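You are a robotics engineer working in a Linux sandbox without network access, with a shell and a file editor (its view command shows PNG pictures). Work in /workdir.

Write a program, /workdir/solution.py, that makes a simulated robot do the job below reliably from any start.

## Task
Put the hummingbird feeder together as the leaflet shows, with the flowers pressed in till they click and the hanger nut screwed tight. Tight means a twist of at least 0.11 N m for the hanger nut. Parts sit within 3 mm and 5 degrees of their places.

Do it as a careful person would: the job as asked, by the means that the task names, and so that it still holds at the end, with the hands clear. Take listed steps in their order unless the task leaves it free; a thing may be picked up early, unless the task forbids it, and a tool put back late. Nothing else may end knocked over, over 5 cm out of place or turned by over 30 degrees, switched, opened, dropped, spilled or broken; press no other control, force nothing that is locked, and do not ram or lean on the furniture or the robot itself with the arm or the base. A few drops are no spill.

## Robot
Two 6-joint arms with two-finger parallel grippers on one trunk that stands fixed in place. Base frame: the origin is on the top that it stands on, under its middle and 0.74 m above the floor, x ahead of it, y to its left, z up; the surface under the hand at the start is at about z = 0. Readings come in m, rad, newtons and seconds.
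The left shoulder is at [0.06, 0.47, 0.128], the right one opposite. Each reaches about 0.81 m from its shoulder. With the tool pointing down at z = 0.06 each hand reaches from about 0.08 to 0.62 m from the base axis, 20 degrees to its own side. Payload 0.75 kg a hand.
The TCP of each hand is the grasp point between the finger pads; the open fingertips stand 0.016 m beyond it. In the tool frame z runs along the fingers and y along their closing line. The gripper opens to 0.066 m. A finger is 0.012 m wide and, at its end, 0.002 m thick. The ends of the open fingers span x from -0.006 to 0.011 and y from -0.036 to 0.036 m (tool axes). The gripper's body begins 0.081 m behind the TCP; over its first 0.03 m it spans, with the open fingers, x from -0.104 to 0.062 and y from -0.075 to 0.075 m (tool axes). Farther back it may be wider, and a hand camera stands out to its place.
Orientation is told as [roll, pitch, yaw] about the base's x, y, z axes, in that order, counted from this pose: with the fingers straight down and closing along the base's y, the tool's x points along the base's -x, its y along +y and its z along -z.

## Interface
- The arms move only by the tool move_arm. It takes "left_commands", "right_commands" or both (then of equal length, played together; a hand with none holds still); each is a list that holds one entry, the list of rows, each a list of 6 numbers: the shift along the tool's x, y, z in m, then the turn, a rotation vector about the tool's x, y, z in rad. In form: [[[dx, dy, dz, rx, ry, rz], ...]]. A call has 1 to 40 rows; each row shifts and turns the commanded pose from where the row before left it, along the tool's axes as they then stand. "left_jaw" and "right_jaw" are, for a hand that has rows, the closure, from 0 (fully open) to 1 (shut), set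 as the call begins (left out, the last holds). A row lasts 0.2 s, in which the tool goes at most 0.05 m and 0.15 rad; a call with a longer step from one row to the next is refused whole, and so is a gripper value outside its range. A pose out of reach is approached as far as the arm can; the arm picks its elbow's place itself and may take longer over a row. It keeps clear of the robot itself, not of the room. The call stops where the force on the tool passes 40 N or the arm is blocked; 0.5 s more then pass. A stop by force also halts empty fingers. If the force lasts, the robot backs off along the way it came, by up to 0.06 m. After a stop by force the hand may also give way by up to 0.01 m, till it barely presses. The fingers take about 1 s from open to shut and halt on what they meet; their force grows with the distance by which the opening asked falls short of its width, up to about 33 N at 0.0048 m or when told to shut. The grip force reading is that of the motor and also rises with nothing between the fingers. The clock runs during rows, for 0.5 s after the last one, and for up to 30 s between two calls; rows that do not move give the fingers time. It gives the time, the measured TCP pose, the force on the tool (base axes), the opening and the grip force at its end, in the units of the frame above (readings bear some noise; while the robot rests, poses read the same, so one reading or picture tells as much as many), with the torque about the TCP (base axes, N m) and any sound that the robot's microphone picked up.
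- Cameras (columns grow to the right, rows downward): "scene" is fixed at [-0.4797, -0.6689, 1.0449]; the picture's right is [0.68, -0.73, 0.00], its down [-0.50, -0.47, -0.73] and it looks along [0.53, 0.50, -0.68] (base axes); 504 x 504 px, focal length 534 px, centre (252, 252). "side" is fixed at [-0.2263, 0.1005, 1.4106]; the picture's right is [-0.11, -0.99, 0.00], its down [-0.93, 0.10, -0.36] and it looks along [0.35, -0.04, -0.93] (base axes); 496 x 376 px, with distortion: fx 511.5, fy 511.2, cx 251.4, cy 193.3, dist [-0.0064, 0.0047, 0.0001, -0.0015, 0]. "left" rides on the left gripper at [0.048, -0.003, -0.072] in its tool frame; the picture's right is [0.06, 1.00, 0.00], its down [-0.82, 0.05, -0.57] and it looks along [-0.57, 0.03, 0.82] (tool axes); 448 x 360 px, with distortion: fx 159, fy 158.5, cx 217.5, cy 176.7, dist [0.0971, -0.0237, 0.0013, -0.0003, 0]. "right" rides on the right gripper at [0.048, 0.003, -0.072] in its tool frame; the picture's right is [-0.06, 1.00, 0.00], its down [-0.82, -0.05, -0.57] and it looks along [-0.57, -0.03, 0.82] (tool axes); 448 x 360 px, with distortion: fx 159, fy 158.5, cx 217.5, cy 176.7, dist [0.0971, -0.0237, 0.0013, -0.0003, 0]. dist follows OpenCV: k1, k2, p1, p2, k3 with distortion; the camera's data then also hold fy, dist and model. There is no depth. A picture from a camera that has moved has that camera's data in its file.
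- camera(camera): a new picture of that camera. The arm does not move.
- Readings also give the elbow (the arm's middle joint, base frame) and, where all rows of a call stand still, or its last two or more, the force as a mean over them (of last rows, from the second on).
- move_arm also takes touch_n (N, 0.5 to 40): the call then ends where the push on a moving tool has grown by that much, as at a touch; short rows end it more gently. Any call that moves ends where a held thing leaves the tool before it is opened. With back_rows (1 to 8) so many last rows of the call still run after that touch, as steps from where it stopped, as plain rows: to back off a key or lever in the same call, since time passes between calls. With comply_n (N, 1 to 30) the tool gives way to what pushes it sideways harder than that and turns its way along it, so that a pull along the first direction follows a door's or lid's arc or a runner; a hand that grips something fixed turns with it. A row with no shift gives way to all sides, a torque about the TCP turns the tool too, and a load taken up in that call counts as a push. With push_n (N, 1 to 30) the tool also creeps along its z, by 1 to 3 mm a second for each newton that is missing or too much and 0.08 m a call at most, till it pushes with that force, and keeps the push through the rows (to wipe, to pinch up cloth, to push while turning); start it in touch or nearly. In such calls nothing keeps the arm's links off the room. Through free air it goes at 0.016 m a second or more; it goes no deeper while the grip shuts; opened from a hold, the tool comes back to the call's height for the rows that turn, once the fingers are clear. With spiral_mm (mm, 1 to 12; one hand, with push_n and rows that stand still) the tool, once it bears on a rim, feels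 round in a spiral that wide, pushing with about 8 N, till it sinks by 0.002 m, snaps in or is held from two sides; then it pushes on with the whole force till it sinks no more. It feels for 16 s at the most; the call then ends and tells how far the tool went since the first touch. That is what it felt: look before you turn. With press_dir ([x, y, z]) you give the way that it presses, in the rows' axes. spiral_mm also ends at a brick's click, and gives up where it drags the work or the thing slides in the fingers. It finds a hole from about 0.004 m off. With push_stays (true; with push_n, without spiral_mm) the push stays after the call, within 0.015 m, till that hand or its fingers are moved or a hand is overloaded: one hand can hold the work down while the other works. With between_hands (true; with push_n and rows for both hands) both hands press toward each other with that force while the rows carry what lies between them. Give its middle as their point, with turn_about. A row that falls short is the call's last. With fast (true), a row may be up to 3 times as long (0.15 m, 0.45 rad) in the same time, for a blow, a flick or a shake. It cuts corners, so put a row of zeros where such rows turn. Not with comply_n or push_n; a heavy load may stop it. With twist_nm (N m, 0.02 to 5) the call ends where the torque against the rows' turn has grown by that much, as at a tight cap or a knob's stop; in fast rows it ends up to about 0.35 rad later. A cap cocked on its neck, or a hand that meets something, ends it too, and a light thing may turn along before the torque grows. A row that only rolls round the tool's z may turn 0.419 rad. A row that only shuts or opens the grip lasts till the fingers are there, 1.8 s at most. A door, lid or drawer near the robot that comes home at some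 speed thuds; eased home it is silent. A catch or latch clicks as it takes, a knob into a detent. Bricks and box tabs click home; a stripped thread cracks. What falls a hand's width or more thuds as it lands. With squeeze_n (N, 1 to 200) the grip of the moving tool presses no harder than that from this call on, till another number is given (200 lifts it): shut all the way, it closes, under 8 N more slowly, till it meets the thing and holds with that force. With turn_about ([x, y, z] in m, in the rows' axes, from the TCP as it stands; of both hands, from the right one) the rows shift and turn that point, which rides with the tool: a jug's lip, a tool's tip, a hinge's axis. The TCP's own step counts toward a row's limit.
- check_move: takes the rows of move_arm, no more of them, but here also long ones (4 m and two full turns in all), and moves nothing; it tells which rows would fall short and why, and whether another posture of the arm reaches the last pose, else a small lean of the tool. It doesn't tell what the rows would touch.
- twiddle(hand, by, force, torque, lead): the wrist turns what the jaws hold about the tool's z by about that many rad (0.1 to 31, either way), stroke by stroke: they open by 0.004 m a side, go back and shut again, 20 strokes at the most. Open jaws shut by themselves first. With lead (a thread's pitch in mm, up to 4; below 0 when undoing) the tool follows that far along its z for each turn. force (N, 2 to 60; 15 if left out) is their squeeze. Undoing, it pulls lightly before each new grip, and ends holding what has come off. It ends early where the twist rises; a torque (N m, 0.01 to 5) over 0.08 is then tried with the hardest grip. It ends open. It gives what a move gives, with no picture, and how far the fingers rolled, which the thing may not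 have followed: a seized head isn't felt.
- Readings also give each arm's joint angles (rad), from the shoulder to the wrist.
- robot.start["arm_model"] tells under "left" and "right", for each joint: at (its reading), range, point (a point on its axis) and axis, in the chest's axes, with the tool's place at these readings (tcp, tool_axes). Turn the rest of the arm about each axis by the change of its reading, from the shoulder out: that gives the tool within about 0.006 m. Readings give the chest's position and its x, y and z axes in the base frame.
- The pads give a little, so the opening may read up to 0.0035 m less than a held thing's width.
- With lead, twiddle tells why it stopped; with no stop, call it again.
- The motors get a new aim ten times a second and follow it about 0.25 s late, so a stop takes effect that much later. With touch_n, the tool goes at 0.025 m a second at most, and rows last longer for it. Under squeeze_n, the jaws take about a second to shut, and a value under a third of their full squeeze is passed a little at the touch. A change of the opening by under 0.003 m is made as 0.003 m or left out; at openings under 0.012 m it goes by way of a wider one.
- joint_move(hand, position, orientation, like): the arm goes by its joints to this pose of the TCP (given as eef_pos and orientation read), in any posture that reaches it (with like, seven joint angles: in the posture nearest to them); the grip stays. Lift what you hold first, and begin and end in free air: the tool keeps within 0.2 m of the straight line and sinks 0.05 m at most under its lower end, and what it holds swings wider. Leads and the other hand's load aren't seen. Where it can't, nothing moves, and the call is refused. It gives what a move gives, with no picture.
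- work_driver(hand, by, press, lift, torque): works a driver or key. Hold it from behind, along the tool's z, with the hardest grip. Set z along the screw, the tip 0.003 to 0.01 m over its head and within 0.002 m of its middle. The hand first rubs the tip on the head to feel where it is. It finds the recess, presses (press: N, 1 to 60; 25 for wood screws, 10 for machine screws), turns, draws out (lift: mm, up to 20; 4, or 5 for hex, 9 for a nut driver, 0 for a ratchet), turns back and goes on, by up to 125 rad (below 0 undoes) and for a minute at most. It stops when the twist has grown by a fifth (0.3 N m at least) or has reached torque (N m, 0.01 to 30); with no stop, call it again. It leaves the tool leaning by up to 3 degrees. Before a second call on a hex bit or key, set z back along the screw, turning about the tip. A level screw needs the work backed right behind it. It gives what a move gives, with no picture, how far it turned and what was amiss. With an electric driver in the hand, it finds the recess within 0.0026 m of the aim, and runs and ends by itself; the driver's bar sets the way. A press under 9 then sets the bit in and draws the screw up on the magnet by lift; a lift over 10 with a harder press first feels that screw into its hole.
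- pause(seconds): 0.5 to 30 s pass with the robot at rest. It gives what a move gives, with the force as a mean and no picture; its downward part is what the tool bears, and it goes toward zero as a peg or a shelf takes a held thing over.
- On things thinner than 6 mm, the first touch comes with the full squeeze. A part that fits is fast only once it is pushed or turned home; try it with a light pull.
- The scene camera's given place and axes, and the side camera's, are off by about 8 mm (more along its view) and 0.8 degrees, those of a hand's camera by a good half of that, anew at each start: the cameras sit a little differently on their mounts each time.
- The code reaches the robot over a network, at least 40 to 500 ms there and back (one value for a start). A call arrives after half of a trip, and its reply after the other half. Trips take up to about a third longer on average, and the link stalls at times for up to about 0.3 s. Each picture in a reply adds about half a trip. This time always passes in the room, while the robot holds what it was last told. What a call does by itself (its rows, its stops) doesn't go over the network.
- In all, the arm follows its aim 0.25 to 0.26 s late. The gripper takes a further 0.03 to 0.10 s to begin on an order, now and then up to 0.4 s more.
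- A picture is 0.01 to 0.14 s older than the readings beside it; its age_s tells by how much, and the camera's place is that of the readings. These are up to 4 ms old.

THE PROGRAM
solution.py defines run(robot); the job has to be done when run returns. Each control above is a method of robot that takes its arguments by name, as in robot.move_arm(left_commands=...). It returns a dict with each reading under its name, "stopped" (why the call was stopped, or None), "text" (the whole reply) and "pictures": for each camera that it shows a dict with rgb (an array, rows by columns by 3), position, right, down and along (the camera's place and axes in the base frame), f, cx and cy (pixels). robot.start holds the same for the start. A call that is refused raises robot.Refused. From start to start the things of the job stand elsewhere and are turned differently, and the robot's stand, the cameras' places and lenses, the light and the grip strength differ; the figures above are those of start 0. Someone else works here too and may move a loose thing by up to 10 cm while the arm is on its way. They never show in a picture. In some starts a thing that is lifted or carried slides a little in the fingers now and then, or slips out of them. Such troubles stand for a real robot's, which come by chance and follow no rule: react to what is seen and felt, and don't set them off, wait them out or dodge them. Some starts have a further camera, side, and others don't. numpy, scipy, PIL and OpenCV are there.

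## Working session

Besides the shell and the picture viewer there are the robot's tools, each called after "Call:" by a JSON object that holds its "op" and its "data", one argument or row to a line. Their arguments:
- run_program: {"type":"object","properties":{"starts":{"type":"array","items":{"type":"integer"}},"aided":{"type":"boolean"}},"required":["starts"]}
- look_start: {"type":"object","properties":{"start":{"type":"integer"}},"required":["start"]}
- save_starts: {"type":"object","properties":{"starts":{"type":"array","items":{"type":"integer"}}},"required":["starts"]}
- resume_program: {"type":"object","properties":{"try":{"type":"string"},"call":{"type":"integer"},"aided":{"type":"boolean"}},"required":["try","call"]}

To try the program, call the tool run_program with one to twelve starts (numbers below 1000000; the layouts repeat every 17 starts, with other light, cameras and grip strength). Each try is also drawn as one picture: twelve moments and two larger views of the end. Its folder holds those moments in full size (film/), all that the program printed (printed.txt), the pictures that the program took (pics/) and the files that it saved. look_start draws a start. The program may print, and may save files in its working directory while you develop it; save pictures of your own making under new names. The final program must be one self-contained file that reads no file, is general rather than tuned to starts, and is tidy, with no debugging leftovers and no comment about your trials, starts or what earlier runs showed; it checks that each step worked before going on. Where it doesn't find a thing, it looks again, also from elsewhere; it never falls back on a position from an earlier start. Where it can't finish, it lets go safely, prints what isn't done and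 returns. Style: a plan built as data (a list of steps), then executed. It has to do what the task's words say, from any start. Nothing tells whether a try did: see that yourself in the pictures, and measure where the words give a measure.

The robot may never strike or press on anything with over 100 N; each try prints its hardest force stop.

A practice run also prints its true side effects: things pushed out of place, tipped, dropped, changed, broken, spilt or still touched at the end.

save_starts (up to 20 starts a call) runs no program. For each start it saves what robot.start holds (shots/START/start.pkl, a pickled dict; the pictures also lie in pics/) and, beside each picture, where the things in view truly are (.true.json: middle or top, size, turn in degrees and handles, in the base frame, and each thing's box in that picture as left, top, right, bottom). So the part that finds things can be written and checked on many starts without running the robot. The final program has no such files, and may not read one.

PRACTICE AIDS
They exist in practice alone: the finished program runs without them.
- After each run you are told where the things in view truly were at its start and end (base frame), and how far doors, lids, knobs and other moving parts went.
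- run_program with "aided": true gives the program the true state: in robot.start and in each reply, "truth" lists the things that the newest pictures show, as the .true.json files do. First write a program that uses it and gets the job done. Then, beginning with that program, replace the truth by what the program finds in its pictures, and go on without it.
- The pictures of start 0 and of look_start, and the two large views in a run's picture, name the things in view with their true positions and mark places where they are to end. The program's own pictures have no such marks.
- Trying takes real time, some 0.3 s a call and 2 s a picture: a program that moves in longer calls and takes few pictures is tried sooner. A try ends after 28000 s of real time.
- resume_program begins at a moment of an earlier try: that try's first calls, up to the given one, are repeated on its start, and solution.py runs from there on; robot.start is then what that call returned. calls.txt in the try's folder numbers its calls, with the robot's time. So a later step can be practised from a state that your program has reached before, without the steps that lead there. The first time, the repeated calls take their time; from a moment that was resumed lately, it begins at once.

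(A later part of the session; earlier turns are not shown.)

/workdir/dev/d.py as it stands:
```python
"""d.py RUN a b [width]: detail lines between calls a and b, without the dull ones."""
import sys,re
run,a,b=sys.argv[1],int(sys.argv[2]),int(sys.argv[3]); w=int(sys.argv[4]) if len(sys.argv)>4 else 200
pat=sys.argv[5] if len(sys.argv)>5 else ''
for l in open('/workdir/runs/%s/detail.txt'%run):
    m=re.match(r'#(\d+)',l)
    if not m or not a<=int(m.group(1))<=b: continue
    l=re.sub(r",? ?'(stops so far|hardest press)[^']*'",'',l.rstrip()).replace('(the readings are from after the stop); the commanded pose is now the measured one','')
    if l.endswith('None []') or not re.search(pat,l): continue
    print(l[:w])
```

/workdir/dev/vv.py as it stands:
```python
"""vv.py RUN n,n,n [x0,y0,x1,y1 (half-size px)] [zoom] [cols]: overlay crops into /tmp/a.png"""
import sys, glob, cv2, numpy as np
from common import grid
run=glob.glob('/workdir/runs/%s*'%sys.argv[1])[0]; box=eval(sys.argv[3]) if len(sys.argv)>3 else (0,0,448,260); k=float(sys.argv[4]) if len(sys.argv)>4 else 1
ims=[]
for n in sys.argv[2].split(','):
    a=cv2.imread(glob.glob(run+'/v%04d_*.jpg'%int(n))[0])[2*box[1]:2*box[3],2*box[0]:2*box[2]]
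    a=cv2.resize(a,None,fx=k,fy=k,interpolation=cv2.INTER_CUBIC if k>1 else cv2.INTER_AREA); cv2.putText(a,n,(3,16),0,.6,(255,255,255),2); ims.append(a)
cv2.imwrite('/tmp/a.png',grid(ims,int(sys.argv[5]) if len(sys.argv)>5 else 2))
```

View /tmp/a.png

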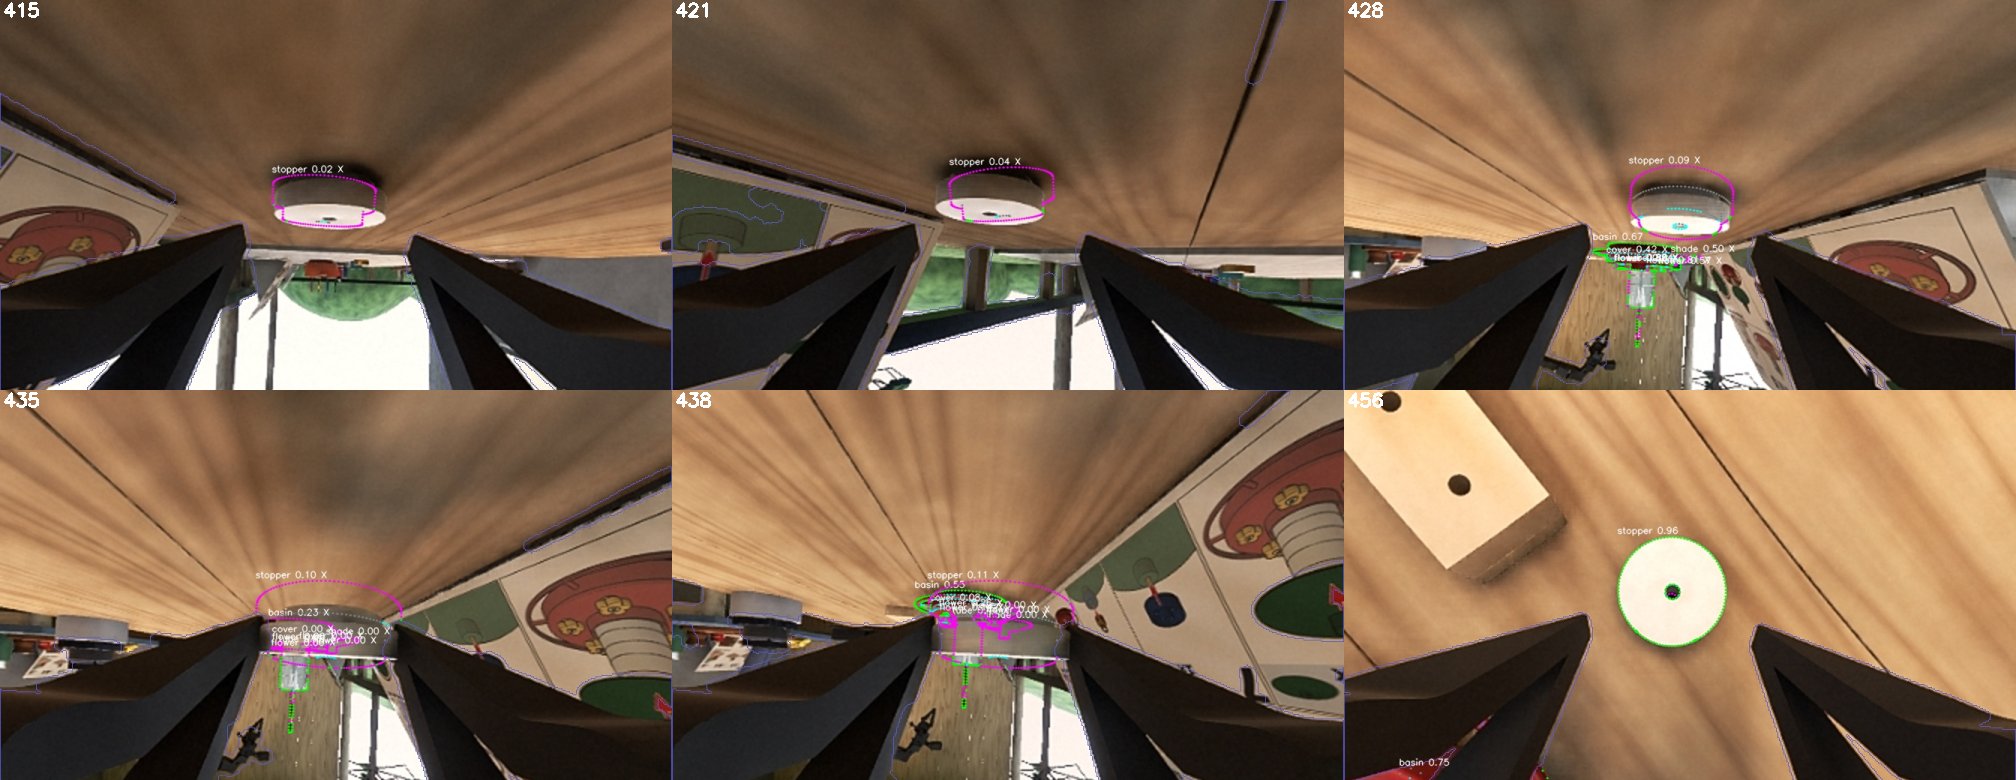

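```bash
cd /workdir/dev; python3 d.py 030_start1 625 680 210; python3 d.py 030_start9 445 490 210; python3 d.py 030_start25 428 450 210;  python3 vv.py 030_start1 $(python3 d.py 030_start1 636 656 50 look | cut -d' ' -f1 | tr -d '#' | head -4| paste -sd,) 100,60,348,260 1 4
```

```text
#625 look right w26.9 nu0.71 MISS  nut@right p[ 8.7 -0.6 19.3] tilt 90.1 az 13 spin -15.2 sup 0.71/0.72 TRUE [76, -241, 58] foot 0.043 tilt 90
#628 look right w26.9 nu0.82 MISS  nut@right p[ 8.3 -0.4 19.7] tilt 1.0 az 8 spin -14.4 sup 0.82/0.44 TRUE [135, -89, 43] foot 0.024 tilt 177
#637 look right w39.3 nu0.62 MISS
#637 PUT nut@table p[132.8 -95.5  15.3] tilt 93.6 az 70 spin 21.0 sup 0.68/1.00 TRUE [137, -89, 11] foot -0.013 tilt 119
#642 look left w49.5 fl0.78 MISS
#642 APPROACH nut@table p[140.2 -88.5  13.2] tilt 90.9 az 58 spin 5.1 sup 0.73/1.00 TRUE [137, -89, 11] foot -0.013 tilt 119 left pitch -49 final False q [-1.2   0.44  1.87 -1.41  0.56  1.89]
#649 look left w39.4  MISS
#649 SETBACK the nut wasn't gripped ['screw', 'bring', 'grip']
#653 look left w49.5 nu0.83 MISS
#653 APPROACH nut@table p[ 133.7 -101.4   13.6] tilt 105.2 az 59 spin 24.8 sup 0.83/1.00 TRUE [137, -90, 11] foot -0.013 tilt 119 left pitch 39 final False q [-1.17  0.49  1.66 -0.92  0.79 -1.57]
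#659 look left w26.4 nu0.86 MISS  nut@left p[ 8.7  0.1 14.6] tilt 106.1 az 59 spin -26.0 sup 0.86/0.59 TRUE [137, -90, 52] foot 0.029 tilt 119
#662 look left w26.4 ba0.72 co0.88 nu0.82 fl0.64 fl0.86 MISS  nut@left p[11.  -0.1 10.9] tilt 102.0 az 60 spin 32.0 sup 0.82/0.57 TRUE [255, -7, 61] foot 0.04 tilt 102
#665 look left w26.4 ba0.75 nu0.87 fl0.83 fl0.78 MISS  nut@left p[11.2 -0.1 10.5] tilt 90.2 az 60 spin 31.7 sup 0.87/0.57 TRUE [255, -7, 59] foot 0.045 tilt 90
#671 look left w39.3 ba0.69 co0.64 nu0.81 fl0.85 fl0.71 MISS
#671 PUT nut@table p[250.3 -16.   13.7] tilt 91.3 az 59 spin 7.8 sup 0.81/1.00 TRUE [254, -6, 14] foot -0.003 tilt 90
#675 look left w49.3 ba0.68 nu0.98 fl0.60 fl0.93 MISS
#675 APPROACH nut@table p[250.2 -16.1  13.8] tilt 90.3 az 59 spin 5.7 sup 0.98/1.00 TRUE [254, -6, 14] foot -0.003 tilt 90 left pitch 42 final False q [-0.87  0.48  1.68 -0.9   0.96 -1.37]
#447 look right w37.5 sh0.99 mo0.73 nu0.78 MISS
#447 STUDY True shade@table p[ 531.5 -175.4   -0.5] tilt 0.0 az -154 spin -12.0 sup 0.99/0.87 TRUE [530, -181, 21] foot 0.0 tilt 0
#450 look right w49.5 sh0.98 nu0.87 MISS
#450 APPROACH shade@table p[ 531.6 -175.5   -0.6] tilt 0.0 az -159 spin -12.0 sup 0.98/0.83 TRUE [530, -181, 21] foot 0.0 tilt 0 right pitch 30 final False q [0.34 0.45 1.54 0.59 0.89 1.97]
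#455   t=669.6 move_arm stopped in row 1 (right hand): the held thing left the tool; the commanded pose is now the measured one ['stopped in row 1 (right hand): the held thing left the tool; the commanded pose 
#456 look right w0.0  MISS sh shade@right p[-13.9  -0.   39.1] tilt 0.7 az 32 spin 12.9 sup None TRUE [530, -181, 21] foot 0.0 tilt 0
#456 SETBACK the shade slipped out of the fingers ['<lambda>', 'stack', 'bring', 'lift', 'check_hold']
#462 look right w39.0 sh0.99 MISS
#465 look right w49.0 sh0.96 mo0.71 MISS
#465 APPROACH shade@table p[ 530.7 -175.    -0.6] tilt 0.0 az 67 spin -11.8 sup 0.96/0.81 TRUE [530, -181, 21] foot 0.0 tilt 0 right pitch 48 final False q [0.17 0.79 1.1  0.9  1.45 1.25]
#471 look right w26.9 sh0.96 mo0.90 MISS  shade@right p[-19.9   0.1  32. ] tilt 0.8 az 53 spin -33.2 sup 0.96/0.71 TRUE [529, -180, 57] foot 0.035 tilt 1
#475 look right w26.9 sh0.98 MISS  shade@right p[-19.8   0.1  32. ] tilt 0.2 az 33 spin -33.2 sup 0.98/0.69 TRUE [160, 77, 65] foot 0.044 tilt 0
#483 look right w38.9 sh1.00 MISS
#483 PUT shade@table p[160.6  80.8  -0.6] tilt 0.0 az 169 spin -36.0 sup 1.00/0.77 TRUE [163, 78, 21] foot 0.0 tilt 0
#487 look left w48.8 sh1.00 MISS
#487 APPROACH shade@table p[160.6  80.2  -0.5] tilt 0.0 az 148 spin 35.9 sup 1.00/0.77 TRUE [163, 78, 21] foot 0.0 tilt 0 left pitch 48 final True q [-0.79  0.19  2.14 -1.14  1.02 -0.84]
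#429 look right w49.4 sh1.00 mo0.81 MISS
#429 APPROACH shade@table p[ 507.7 -170.5   -0.5] tilt 0.0 az -53 spin -9.0 sup 1.00/0.81 TRUE [512, -173, 21] foot 0.0 tilt 0 right pitch 36 final True q [0.34 0.4  1.69 0.74 0.78 1.69]
#433   t=679.6 move_arm stopped in row 7 (right hand): the held thing left the tool; the commanded pose is now the measured one ['stopped in row 7 (right hand): the held thing left the tool; the commanded pose 
#435 look right w0.0  MISS  shade@right p[-14.9  -0.1  37.6] tilt 0.9 az 43 spin 13.0 sup None TRUE [509, -174, 21] foot 0.0 tilt 0
#435 SETBACK the shade slipped out of the fingers ['<lambda>', 'stack', 'bring', 'lift', 'check_hold']
#441 look right w38.9 ba0.85 sh0.99 mo0.84 MISS
#444 look right w49.0 sh1.00 MISS
#444 APPROACH shade@table p[ 505.3 -171.4   -0.6] tilt 0.0 az 5 spin -9.1 sup 1.00/0.77 TRUE [509, -174, 21] foot 0.0 tilt 0 right pitch 48 final True q [0.22 0.74 1.2  0.86 1.4  1.15]Traceback (most recent call last):
  File "/workdir/dev/vv.py", line 7, in <module>
    a=cv2.imread(glob.glob(run+'/v%04d_*.jpg'%int(n))[0])[2*box[1]:2*box[3],2*box[0]:2*box[2]]
                 ~~~~~~~~~~~~~~~~~~~~~~~~~~~~~~~~~~~~^^^
IndexError: list index out of range
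```

View /tmp/a.png

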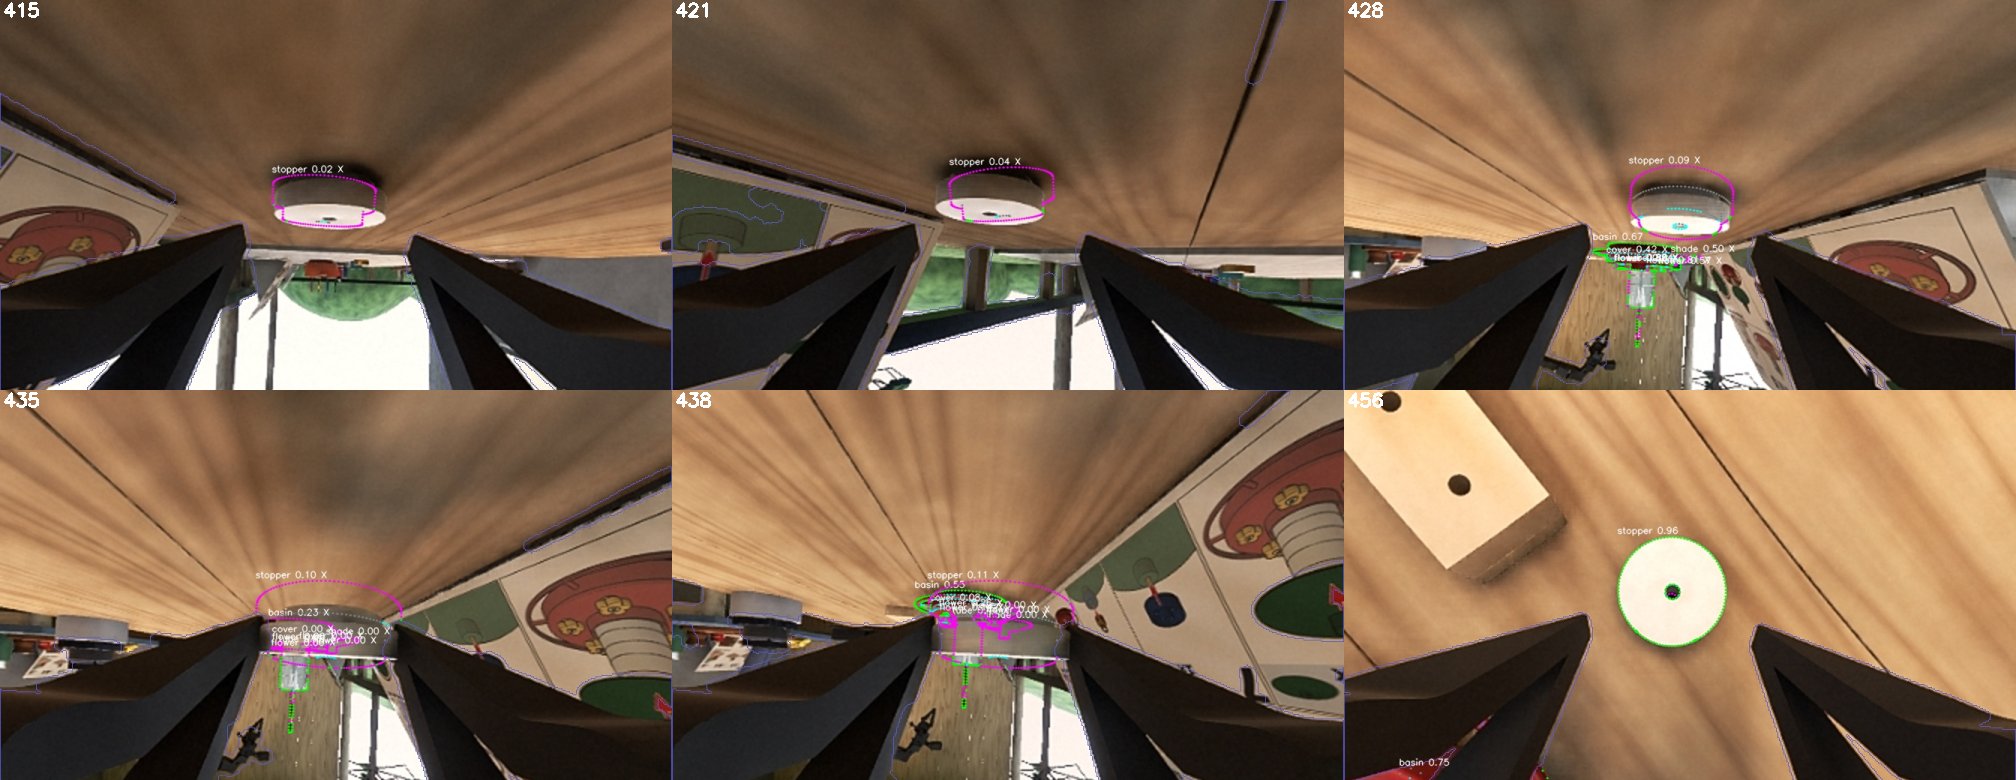

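```bash
cd /workdir/runs; for f in 02[67]_*/detail.txt 030_*/detail.txt; do grep -H -A2 'left the tool' $f | grep -E 'SETBACK|left the' | cut -c1-150 | sed 's/the commanded pose is now.*//'; done; cd ../dev; python3 d.py 030_start1 596 626 200; python3 vv.py 030_start1 619,625,628,637 100,60,348,260 1 4
```

```text
026_start4/detail.txt:#646   t=1062.5 move_arm stopped in row 1 (left hand): the held thing left the tool; 
027_start10/detail.txt:#381   t=596.7 move_arm stopped in row 1 (right hand): the held thing left the tool; 
027_start10/detail.txt-#382 SETBACK the shade slipped out of the fingers ['<lambda>', 'stack', 'bring', 'lift', 'check_hold']
027_start8/detail.txt:#67   t=146.1 move_arm stopped in row 5 (left hand): the held thing left the tool; 
027_start8/detail.txt-#67 SETBACK the left arm was stopped on its way ['<lambda>', 'stack', 'bring', 'carry', 'sight', 'travel']
027_start8/detail.txt:#83   t=173.1 move_arm stopped in row 19 (left hand): the held thing left the tool; 
027_start8/detail.txt-#83 SETBACK the left arm was stopped on its way ['<lambda>', 'stack', 'bring', 'carry', 'sight', 'travel']
030_start25/detail.txt:#433   t=679.6 move_arm stopped in row 7 (right hand): the held thing left the tool; 
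030_start25/detail.txt-#435 SETBACK the shade slipped out of the fingers ['<lambda>', 'stack', 'bring', 'lift', 'check_hold']
030_start9/detail.txt:#455   t=669.6 move_arm stopped in row 1 (right hand): the held thing left the tool; 
030_start9/detail.txt-#456 SETBACK the shade slipped out of the fingers ['<lambda>', 'stack', 'bring', 'lift', 'check_hold']
#599 look right w55.6 ba0.60 sh0.92 mo0.74 nu0.90 MISS
#599 LEFT moat@basin p[  1.1   0.  160.4] tilt 0.5 az 162 spin -29.7 sup 0.74/0.97 TRUE [356, -137, 171] foot 0.16 tilt 0
#599 STEP put the ant moat on True t 837.2 real 67 cpu 2
#603 look right w55.6 nu1.00 MISS
#603 STUDY True nut@table p[  92.8 -243.6   12.9] tilt 90.4 az 87 spin 33.2 sup 1.00/1.00 TRUE [76, -239, 14] foot 0.0 tilt 90
#607 look right w49.6  MISS
#612 look right w49.6 nu0.62 MISS
#616 look right w49.6 nu0.80 MISS
#616 APPROACH nut@table p[  85.3 -236.3   13.2] tilt 91.8 az 11 spin 31.4 sup 0.80/1.00 TRUE [76, -239, 14] foot 0.0 tilt 90 right pitch 38 final False q [0.93 0.18 2.16 0.43 1.43 0.49]
#625 look right w26.9 nu0.71 MISS  nut@right p[ 8.7 -0.6 19.3] tilt 90.1 az 13 spin -15.2 sup 0.71/0.72 TRUE [76, -241, 58] foot 0.043 tilt 90Traceback (most recent call last):
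  File "/workdir/dev/vv.py", line 7, in <module>
    a=cv2.imread(glob.glob(run+'/v%04d_*.jpg'%int(n))[0])[2*box[1]:2*box[3],2*box[0]:2*box[2]]
                 ~~~~~~~~~~~~~~~~~~~~~~~~~~~~~~~~~~~~^^^
IndexError: list index out of range
```

```bash
cd /workdir/dev; ls; wc -l src/*; cat build.py
```

```text
aims.py
at.py
ba.py
ba0.pkl
batch.py
bfit.pkl
bfit.py
bfit2.pkl
bfit2.py
build.py
cam0.pkl
common.py
cp.bin
cp.py
cp2.bin
d.py
e.py
e1.py
exp
explib.py
g1.png
g2.png
g3.png
grab.py
grav.py
kfit.py
kin.py
lib.py
meas0.py
mksnaps.py
moves.py
o1.txt
o2.txt
rec.py
replay.py
rp.py
sfm.py
sfm0.pkl
sn.py
snaps
src
src_027
st.py
sub.py
t1.py
t10.py
t11.py
t12.py
t13.py
t14.py
t15.py
t16.py
t17.py
t2.py
t20.py
t21.py
t22.py
t23.py
t24.py
t25.py
t26.py
t27.py
t28.py
t29.py
t3.py
t30.py
t31.py
t32.py
t33.py
t34.py
t35.py
t36.py
t37.py
t38.py
t39.py
t4.py
t40.py
t41.py
t42.py
t43.py
t44.py
t45.py
t46.py
t5.py
t6.py
t7.py
t8.py
t9.py
views.pkl
viz.py
vv.py
    16 src/00_head.py
   123 src/10_geometry.py
    61 src/20_kinematics.py
     8 src/29_shapes_head.py
   136 src/30_shapes_core.py
    32 src/31_shapes.py
   148 src/40_picture.py
   150 src/45_match.py
   399 src/50_world.py
   154 src/60_space.py
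   214 src/70_arm.py
    62 src/75_survey.py
   271 src/80_grasps.py
   464 src/85_job.py
    60 src/90_plan.py
  2298 total
import sys, glob, base64
parts=[open(f).read() for f in sorted(glob.glob('/workdir/dev/src/*.py'))]
text=''.join(p.rstrip('\n')+('\n\n' if i==0 else '\n\n\n') for i,p in enumerate(parts)).rstrip('\n')+'\n'
if len(sys.argv)>1:
    text+='\n\n'+open('/workdir/dev/rec.py').read()+open('/workdir/dev/viz.py').read()
    if len(sys.argv)>2: text+='\nBLOB = base64.b64decode(%r)\n'%base64.b64encode(open(sys.argv[2],'rb').read())
    else: text+='\nBLOB = None\n'
    text+=open('/workdir/dev/exp/dbg.py').read()+open('/workdir/dev/exp/%s.py'%sys.argv[1]).read()
compile(text,'solution.py','exec')
open('/workdir/solution.py','w').write(text); print(len(text.splitlines()),'lines')
```

```bash
cd /workdir/dev; cat src/70_arm.py
```

```text
# ---------------------------------------------------------------- moving an arm

USUAL_SAG, USUAL_SLACK = np.array([[0, -11, -10, 0, 0, 0], [7, 8, 9, 4, 5, 7]]) * 1e-3
STIFFNESS = np.array([43, 290, 240, 10, 37, 10])
CARE = np.array([1, 1, 0.6, 0.04, 0.04, 0.02])  # how much shifts and turns of the tool count against each other


class Setback(Exception):
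    """A step didn't work out and may be tried again."""


class Arm:
    """Steers one arm in its joints, each of which trails its aim by a friction lag that is learnt on the way."""

    def __init__(self, robot, world, hand):
        self.robot, self.world, self.hand, self.rig = robot, world, hand, world.rigs[hand]
        self.reply, self.aim, self.synced, self.picture = robot.start, self.rig.q.copy(), False, None
        self.sag, self.slack, self.sounds = USUAL_SAG.copy(), USUAL_SLACK.copy(), ''

    @property
    def q(self):
        return self.rig.q

    @property
    def tool(self):
        return self.rig.world()

    @property
    def load(self):
        return next((thing for thing in self.world.known() if thing.holder is self.rig), None)

    def reading(self, name):
        return self.reply[f'{self.hand}_{name}']

    def take(self, reply):
        """Takes in the robot's reply; false if the arm didn't get through its rows."""
        self.reply, self.rig.play, self.rig.q = reply, np.zeros(6), read_joints(reply, self.hand)
        self.rig.read(read_tool(reply, self.hand))
        self.rig.opening = self.reading('grip_width')
        self.sounds += ' '.join(line for line in reply['text'].lower().splitlines() if 'sound' in line or 'hear' in line)
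        if reply['stopped'] or 'out of reach' in reply['text']:
            self.aim, self.synced = self.q.copy(), False
            return False
        return True

    def send(self, aims, jaw=None, **options):
        """Commands the poses of these joint angles, a row each; false if the robot stopped on the way."""
        for first in range(0, len(aims), 40):
            part = aims[first:first + 40]
            T = linkage(self.rig.shoulder, np.r_[[self.aim], part])[2]
            steps = inv(T[:-1]) @ T[1:]
            options[self.hand + '_commands'] = [np.c_[pos(steps), log_rot(rot(steps))].round(9).tolist()]
            if jaw is not None:
                options[self.hand + '_jaw'] = float(np.clip(jaw, 0, 1))
            try:
                reply = self.robot.move_arm(**options)
            except self.robot.Refused as refusal:
                raise Setback(f'a move was refused: {refusal}') from None
            self.aim = part[-1].copy()
            if not self.take(reply):
                return False
        return True

    def wait(self, rows=1, **options):
        return self.send(np.tile(self.aim, (rows, 1)), **options)

    def sync(self):
        """Makes the commanded pose known again after a stop, by commanding the present pose outright."""
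        q = self.q.copy()
        T = linkage(self.rig.shoulder, q)[2]
        try:
            reply = self.robot.joint_move(hand=self.hand, position=pos(T).tolist(), like=np.insert(q * mirror(self.hand), 2, 0).tolist(),
                                          orientation=Rotation.from_matrix(rot(T) @ TOOL_DOWN).as_euler('xyz').tolist())
        except self.robot.Refused:
            return
        self.aim, self.synced = q, True
        self.take(reply)

    def steer(self, targets, lead=1.0, free=True, **options):
        """Leads the joints through these angles, with each aim ahead by the lag for the way that the joint turns.
        A move that isn't free may end on something, and teaches the lags only if it gets down to its end."""
        lag, way, turned_at, aims = self.aim - self.q, np.zeros(6), self.q.copy(), []
        for target, later in zip(targets, np.r_[targets[1:], targets[-1:]]):
            moving = np.abs(later - turned_at) > 0.0012
            way, turned_at = np.where(moving, np.sign(later - turned_at), way), np.where(moving, later, turned_at)
            aims.append(target + np.where(way != 0, self.sag + way * self.slack * lead, lag))
        done = self.send(subdivide(self.rig.shoulder, self.aim, np.array(aims)), **options)
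        if done and (free or np.diff(pos(self.rig.chain(np.array([targets[-1], self.q]))[2])[:, 2]) < 0.0015):
            short = np.clip(targets[-1] - self.q, -0.012, 0.012) * (way != 0)
            self.sag = np.clip(self.sag + 0.4 * short, USUAL_SAG - 0.02, USUAL_SAG + 0.02)
            self.slack = np.clip(self.slack + 0.1 * short * way, 0.4 * USUAL_SLACK, 2 * USUAL_SLACK)
        return done

    def miss(self, goal, point=np.zeros(3)):
        """The shift and the turn that would take a point of the tool to where a goal pose has it."""
        return np.r_[apply(goal, point) - apply(self.tool, point), log_rot(rot(goal) @ rot(self.tool).T)]

    def near(self, goal, far, angle):
        off = self.miss(goal)
        return np.linalg.norm(off[:3]) < far and np.linalg.norm(off[3:]) < angle

    def correct(self, goal, point, free=True):
        """A small step that takes a point of the tool to its place, with as little motion of the joints as will do."""
        points, axes, T = self.rig.chain(self.q)
        J = twists(axes, points - apply(T, point)) * CARE[:, None]
        step = np.linalg.solve(J.T @ J + 1e-4 * np.eye(6), J.T @ (self.miss(goal, point) * CARE))
        if not self.steer((self.q + step)[None], lead=0.9, free=free):
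            raise Setback(f'the {self.hand} hand met something')

    def settle(self, goal, within, point, tries=3):
        for _ in range(tries):
            if np.linalg.norm(self.miss(goal, point) * CARE) > within:
                self.correct(goal, point)

    def sink(self, level, point, depth):
        """Lowers a point of the tool to a depth under a level pose, in small steps that also correct its drift;
        false if something bears it before that."""
        aim = height = -self.miss(level, point)[2]
        while height > -depth:
            aim, before = min(aim, height) - 0.002, height
            self.correct(shifted(level, UP * aim), point, free=False)
            height = -self.miss(level, point)[2]
            if height - aim > (0.003 if before - height < 0.0005 else 0.007):
                break
        return height <= -depth

    def line(self, goal, step=0.012, **options):
        """Moves the tool straight to a pose, about a step a row and gently at the end."""
        T = self.tool
        spin = log_rot(rot(goal) @ rot(T).T)
        share = easing(max(np.linalg.norm(pos(goal) - pos(T)) / step, np.linalg.norm(spin) / 0.1))
        targets = self.rig.joints_for(pose(pos(T) + share * (pos(goal) - pos(T)), exp_rot(share * spin) @ rot(T)), self.q)
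        room = Space(self.world, self.rig).arm_room(np.r_[[self.q], targets])
        if room.min() < min(room[0], 0) - 0.006:
            raise Setback(f'the {self.hand} arm has no room')
        return self.steer(targets, **options)

    def press(self, force, point, about=None):
        """Has a point of the tool push down with a force, by the joints' stiffness; about are the joint angles to keep to."""
        q = self.q if about is None else about
        points, axes, T = self.rig.chain(q)
        give = -force * np.cross(axes, apply(T, point) - points)[:, 2] / STIFFNESS
        aim = q + self.sag + give + self.slack * np.clip(give / self.slack, -1, 1)
        return self.send(subdivide(self.rig.shoulder, self.aim, np.linspace(self.aim, aim, 4)[1:]))

    def roll(self, angle):
        """Turns the last joint alone; gives the torque that this joint then bears."""
        turned = self.aim + np.eye(6)[5] * angle
        if not self.send(np.linspace(self.aim, turned, 2 + int(abs(angle) / 0.4))[1:]):
            raise Setback(f'the {self.hand} wrist was stopped')
        return -axis_of(read_tool(self.reply, self.hand)) @ self.reading('ft_torque')

    def open(self, opening=FULL_OPENING):
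        for _ in range(4):
            if self.rig.opening > opening - 0.003:
                return
            self.wait(2 + int((opening - self.rig.opening) / 0.015), jaw=1 - opening / FULL_OPENING)
        raise Setback(f"the {self.hand} hand doesn't open")

    def shut(self):
        self.wait(3 + int(self.rig.opening / 0.02), jaw=1)

    def balls(self):
        """The fingers and their load."""
        balls, load = finger_balls(self.rig.opening), self.load
        if load is None:
            return balls
        inside = filling(load.shape)
        return np.r_[balls, np.c_[apply(load.local, inside[:, :3]), inside[:, 3]]]

    def filled(self, kind):
        """Whether the fingers stand as far apart as they do on such a part."""
        return max(FITS[kind].width - 0.006, 0.001) < self.rig.opening < FITS[kind].width + 0.003

    def travel(self, q, **options):
        """Goes round all obstacles to these joint angles."""
        if not self.synced:
            self.sync()
        route = find_route(Space(self.world, self.rig), self.q, q, self.balls())
        if route is None:
            raise Setback(f'the {self.hand} arm has no free way')
        pace = 0.035 if self.load else 0.05
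        for a, b in zip(route, route[1:]):
            share = easing(max(np.linalg.norm((b - a) * JOINT_LEVERS) / pace, np.abs(b - a).max() / 0.14))
            if not self.steer(a + share * (b - a), **options):
                raise Setback(f'the {self.hand} arm was stopped on its way')

    def snap(self):
        """A picture from the hand's camera, once the arm is at rest."""
        self.wait()
        data = self.robot.camera(camera=self.hand)['pictures'][self.hand]
        self.rig.note_mount(read_tool(self.reply, self.hand), told_pose(data))
        return data

    def look(self):
        self.picture = self.world.observe(self.rig, self.snap())
        return self.picture


def easing(steps):
    """Shares of a way, about so many steps long, that slow down towards its end."""
    pace = np.r_[0.5, np.ones(int(steps)), [0.5, 0.2] if steps > 1 else []]
    return np.cumsum(pace)[:, None] / pace.sum()


def subdivide(shoulder, first, aims):
    """Puts in rows wherever a step would be longer than the robot takes."""
    aims = np.r_[[first], aims]
    T = linkage(shoulder, aims)[2]
    steps = inv(T[:-1]) @ T[1:]
    counts = 1 + np.maximum(np.linalg.norm(pos(steps), axis=1) / 0.046, np.linalg.norm(log_rot(rot(steps)), axis=1) / 0.138).astype(int)
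    return np.concatenate([np.linspace(a, b, count + 1)[1:] for a, b, count in zip(aims, aims[1:], counts)])
```

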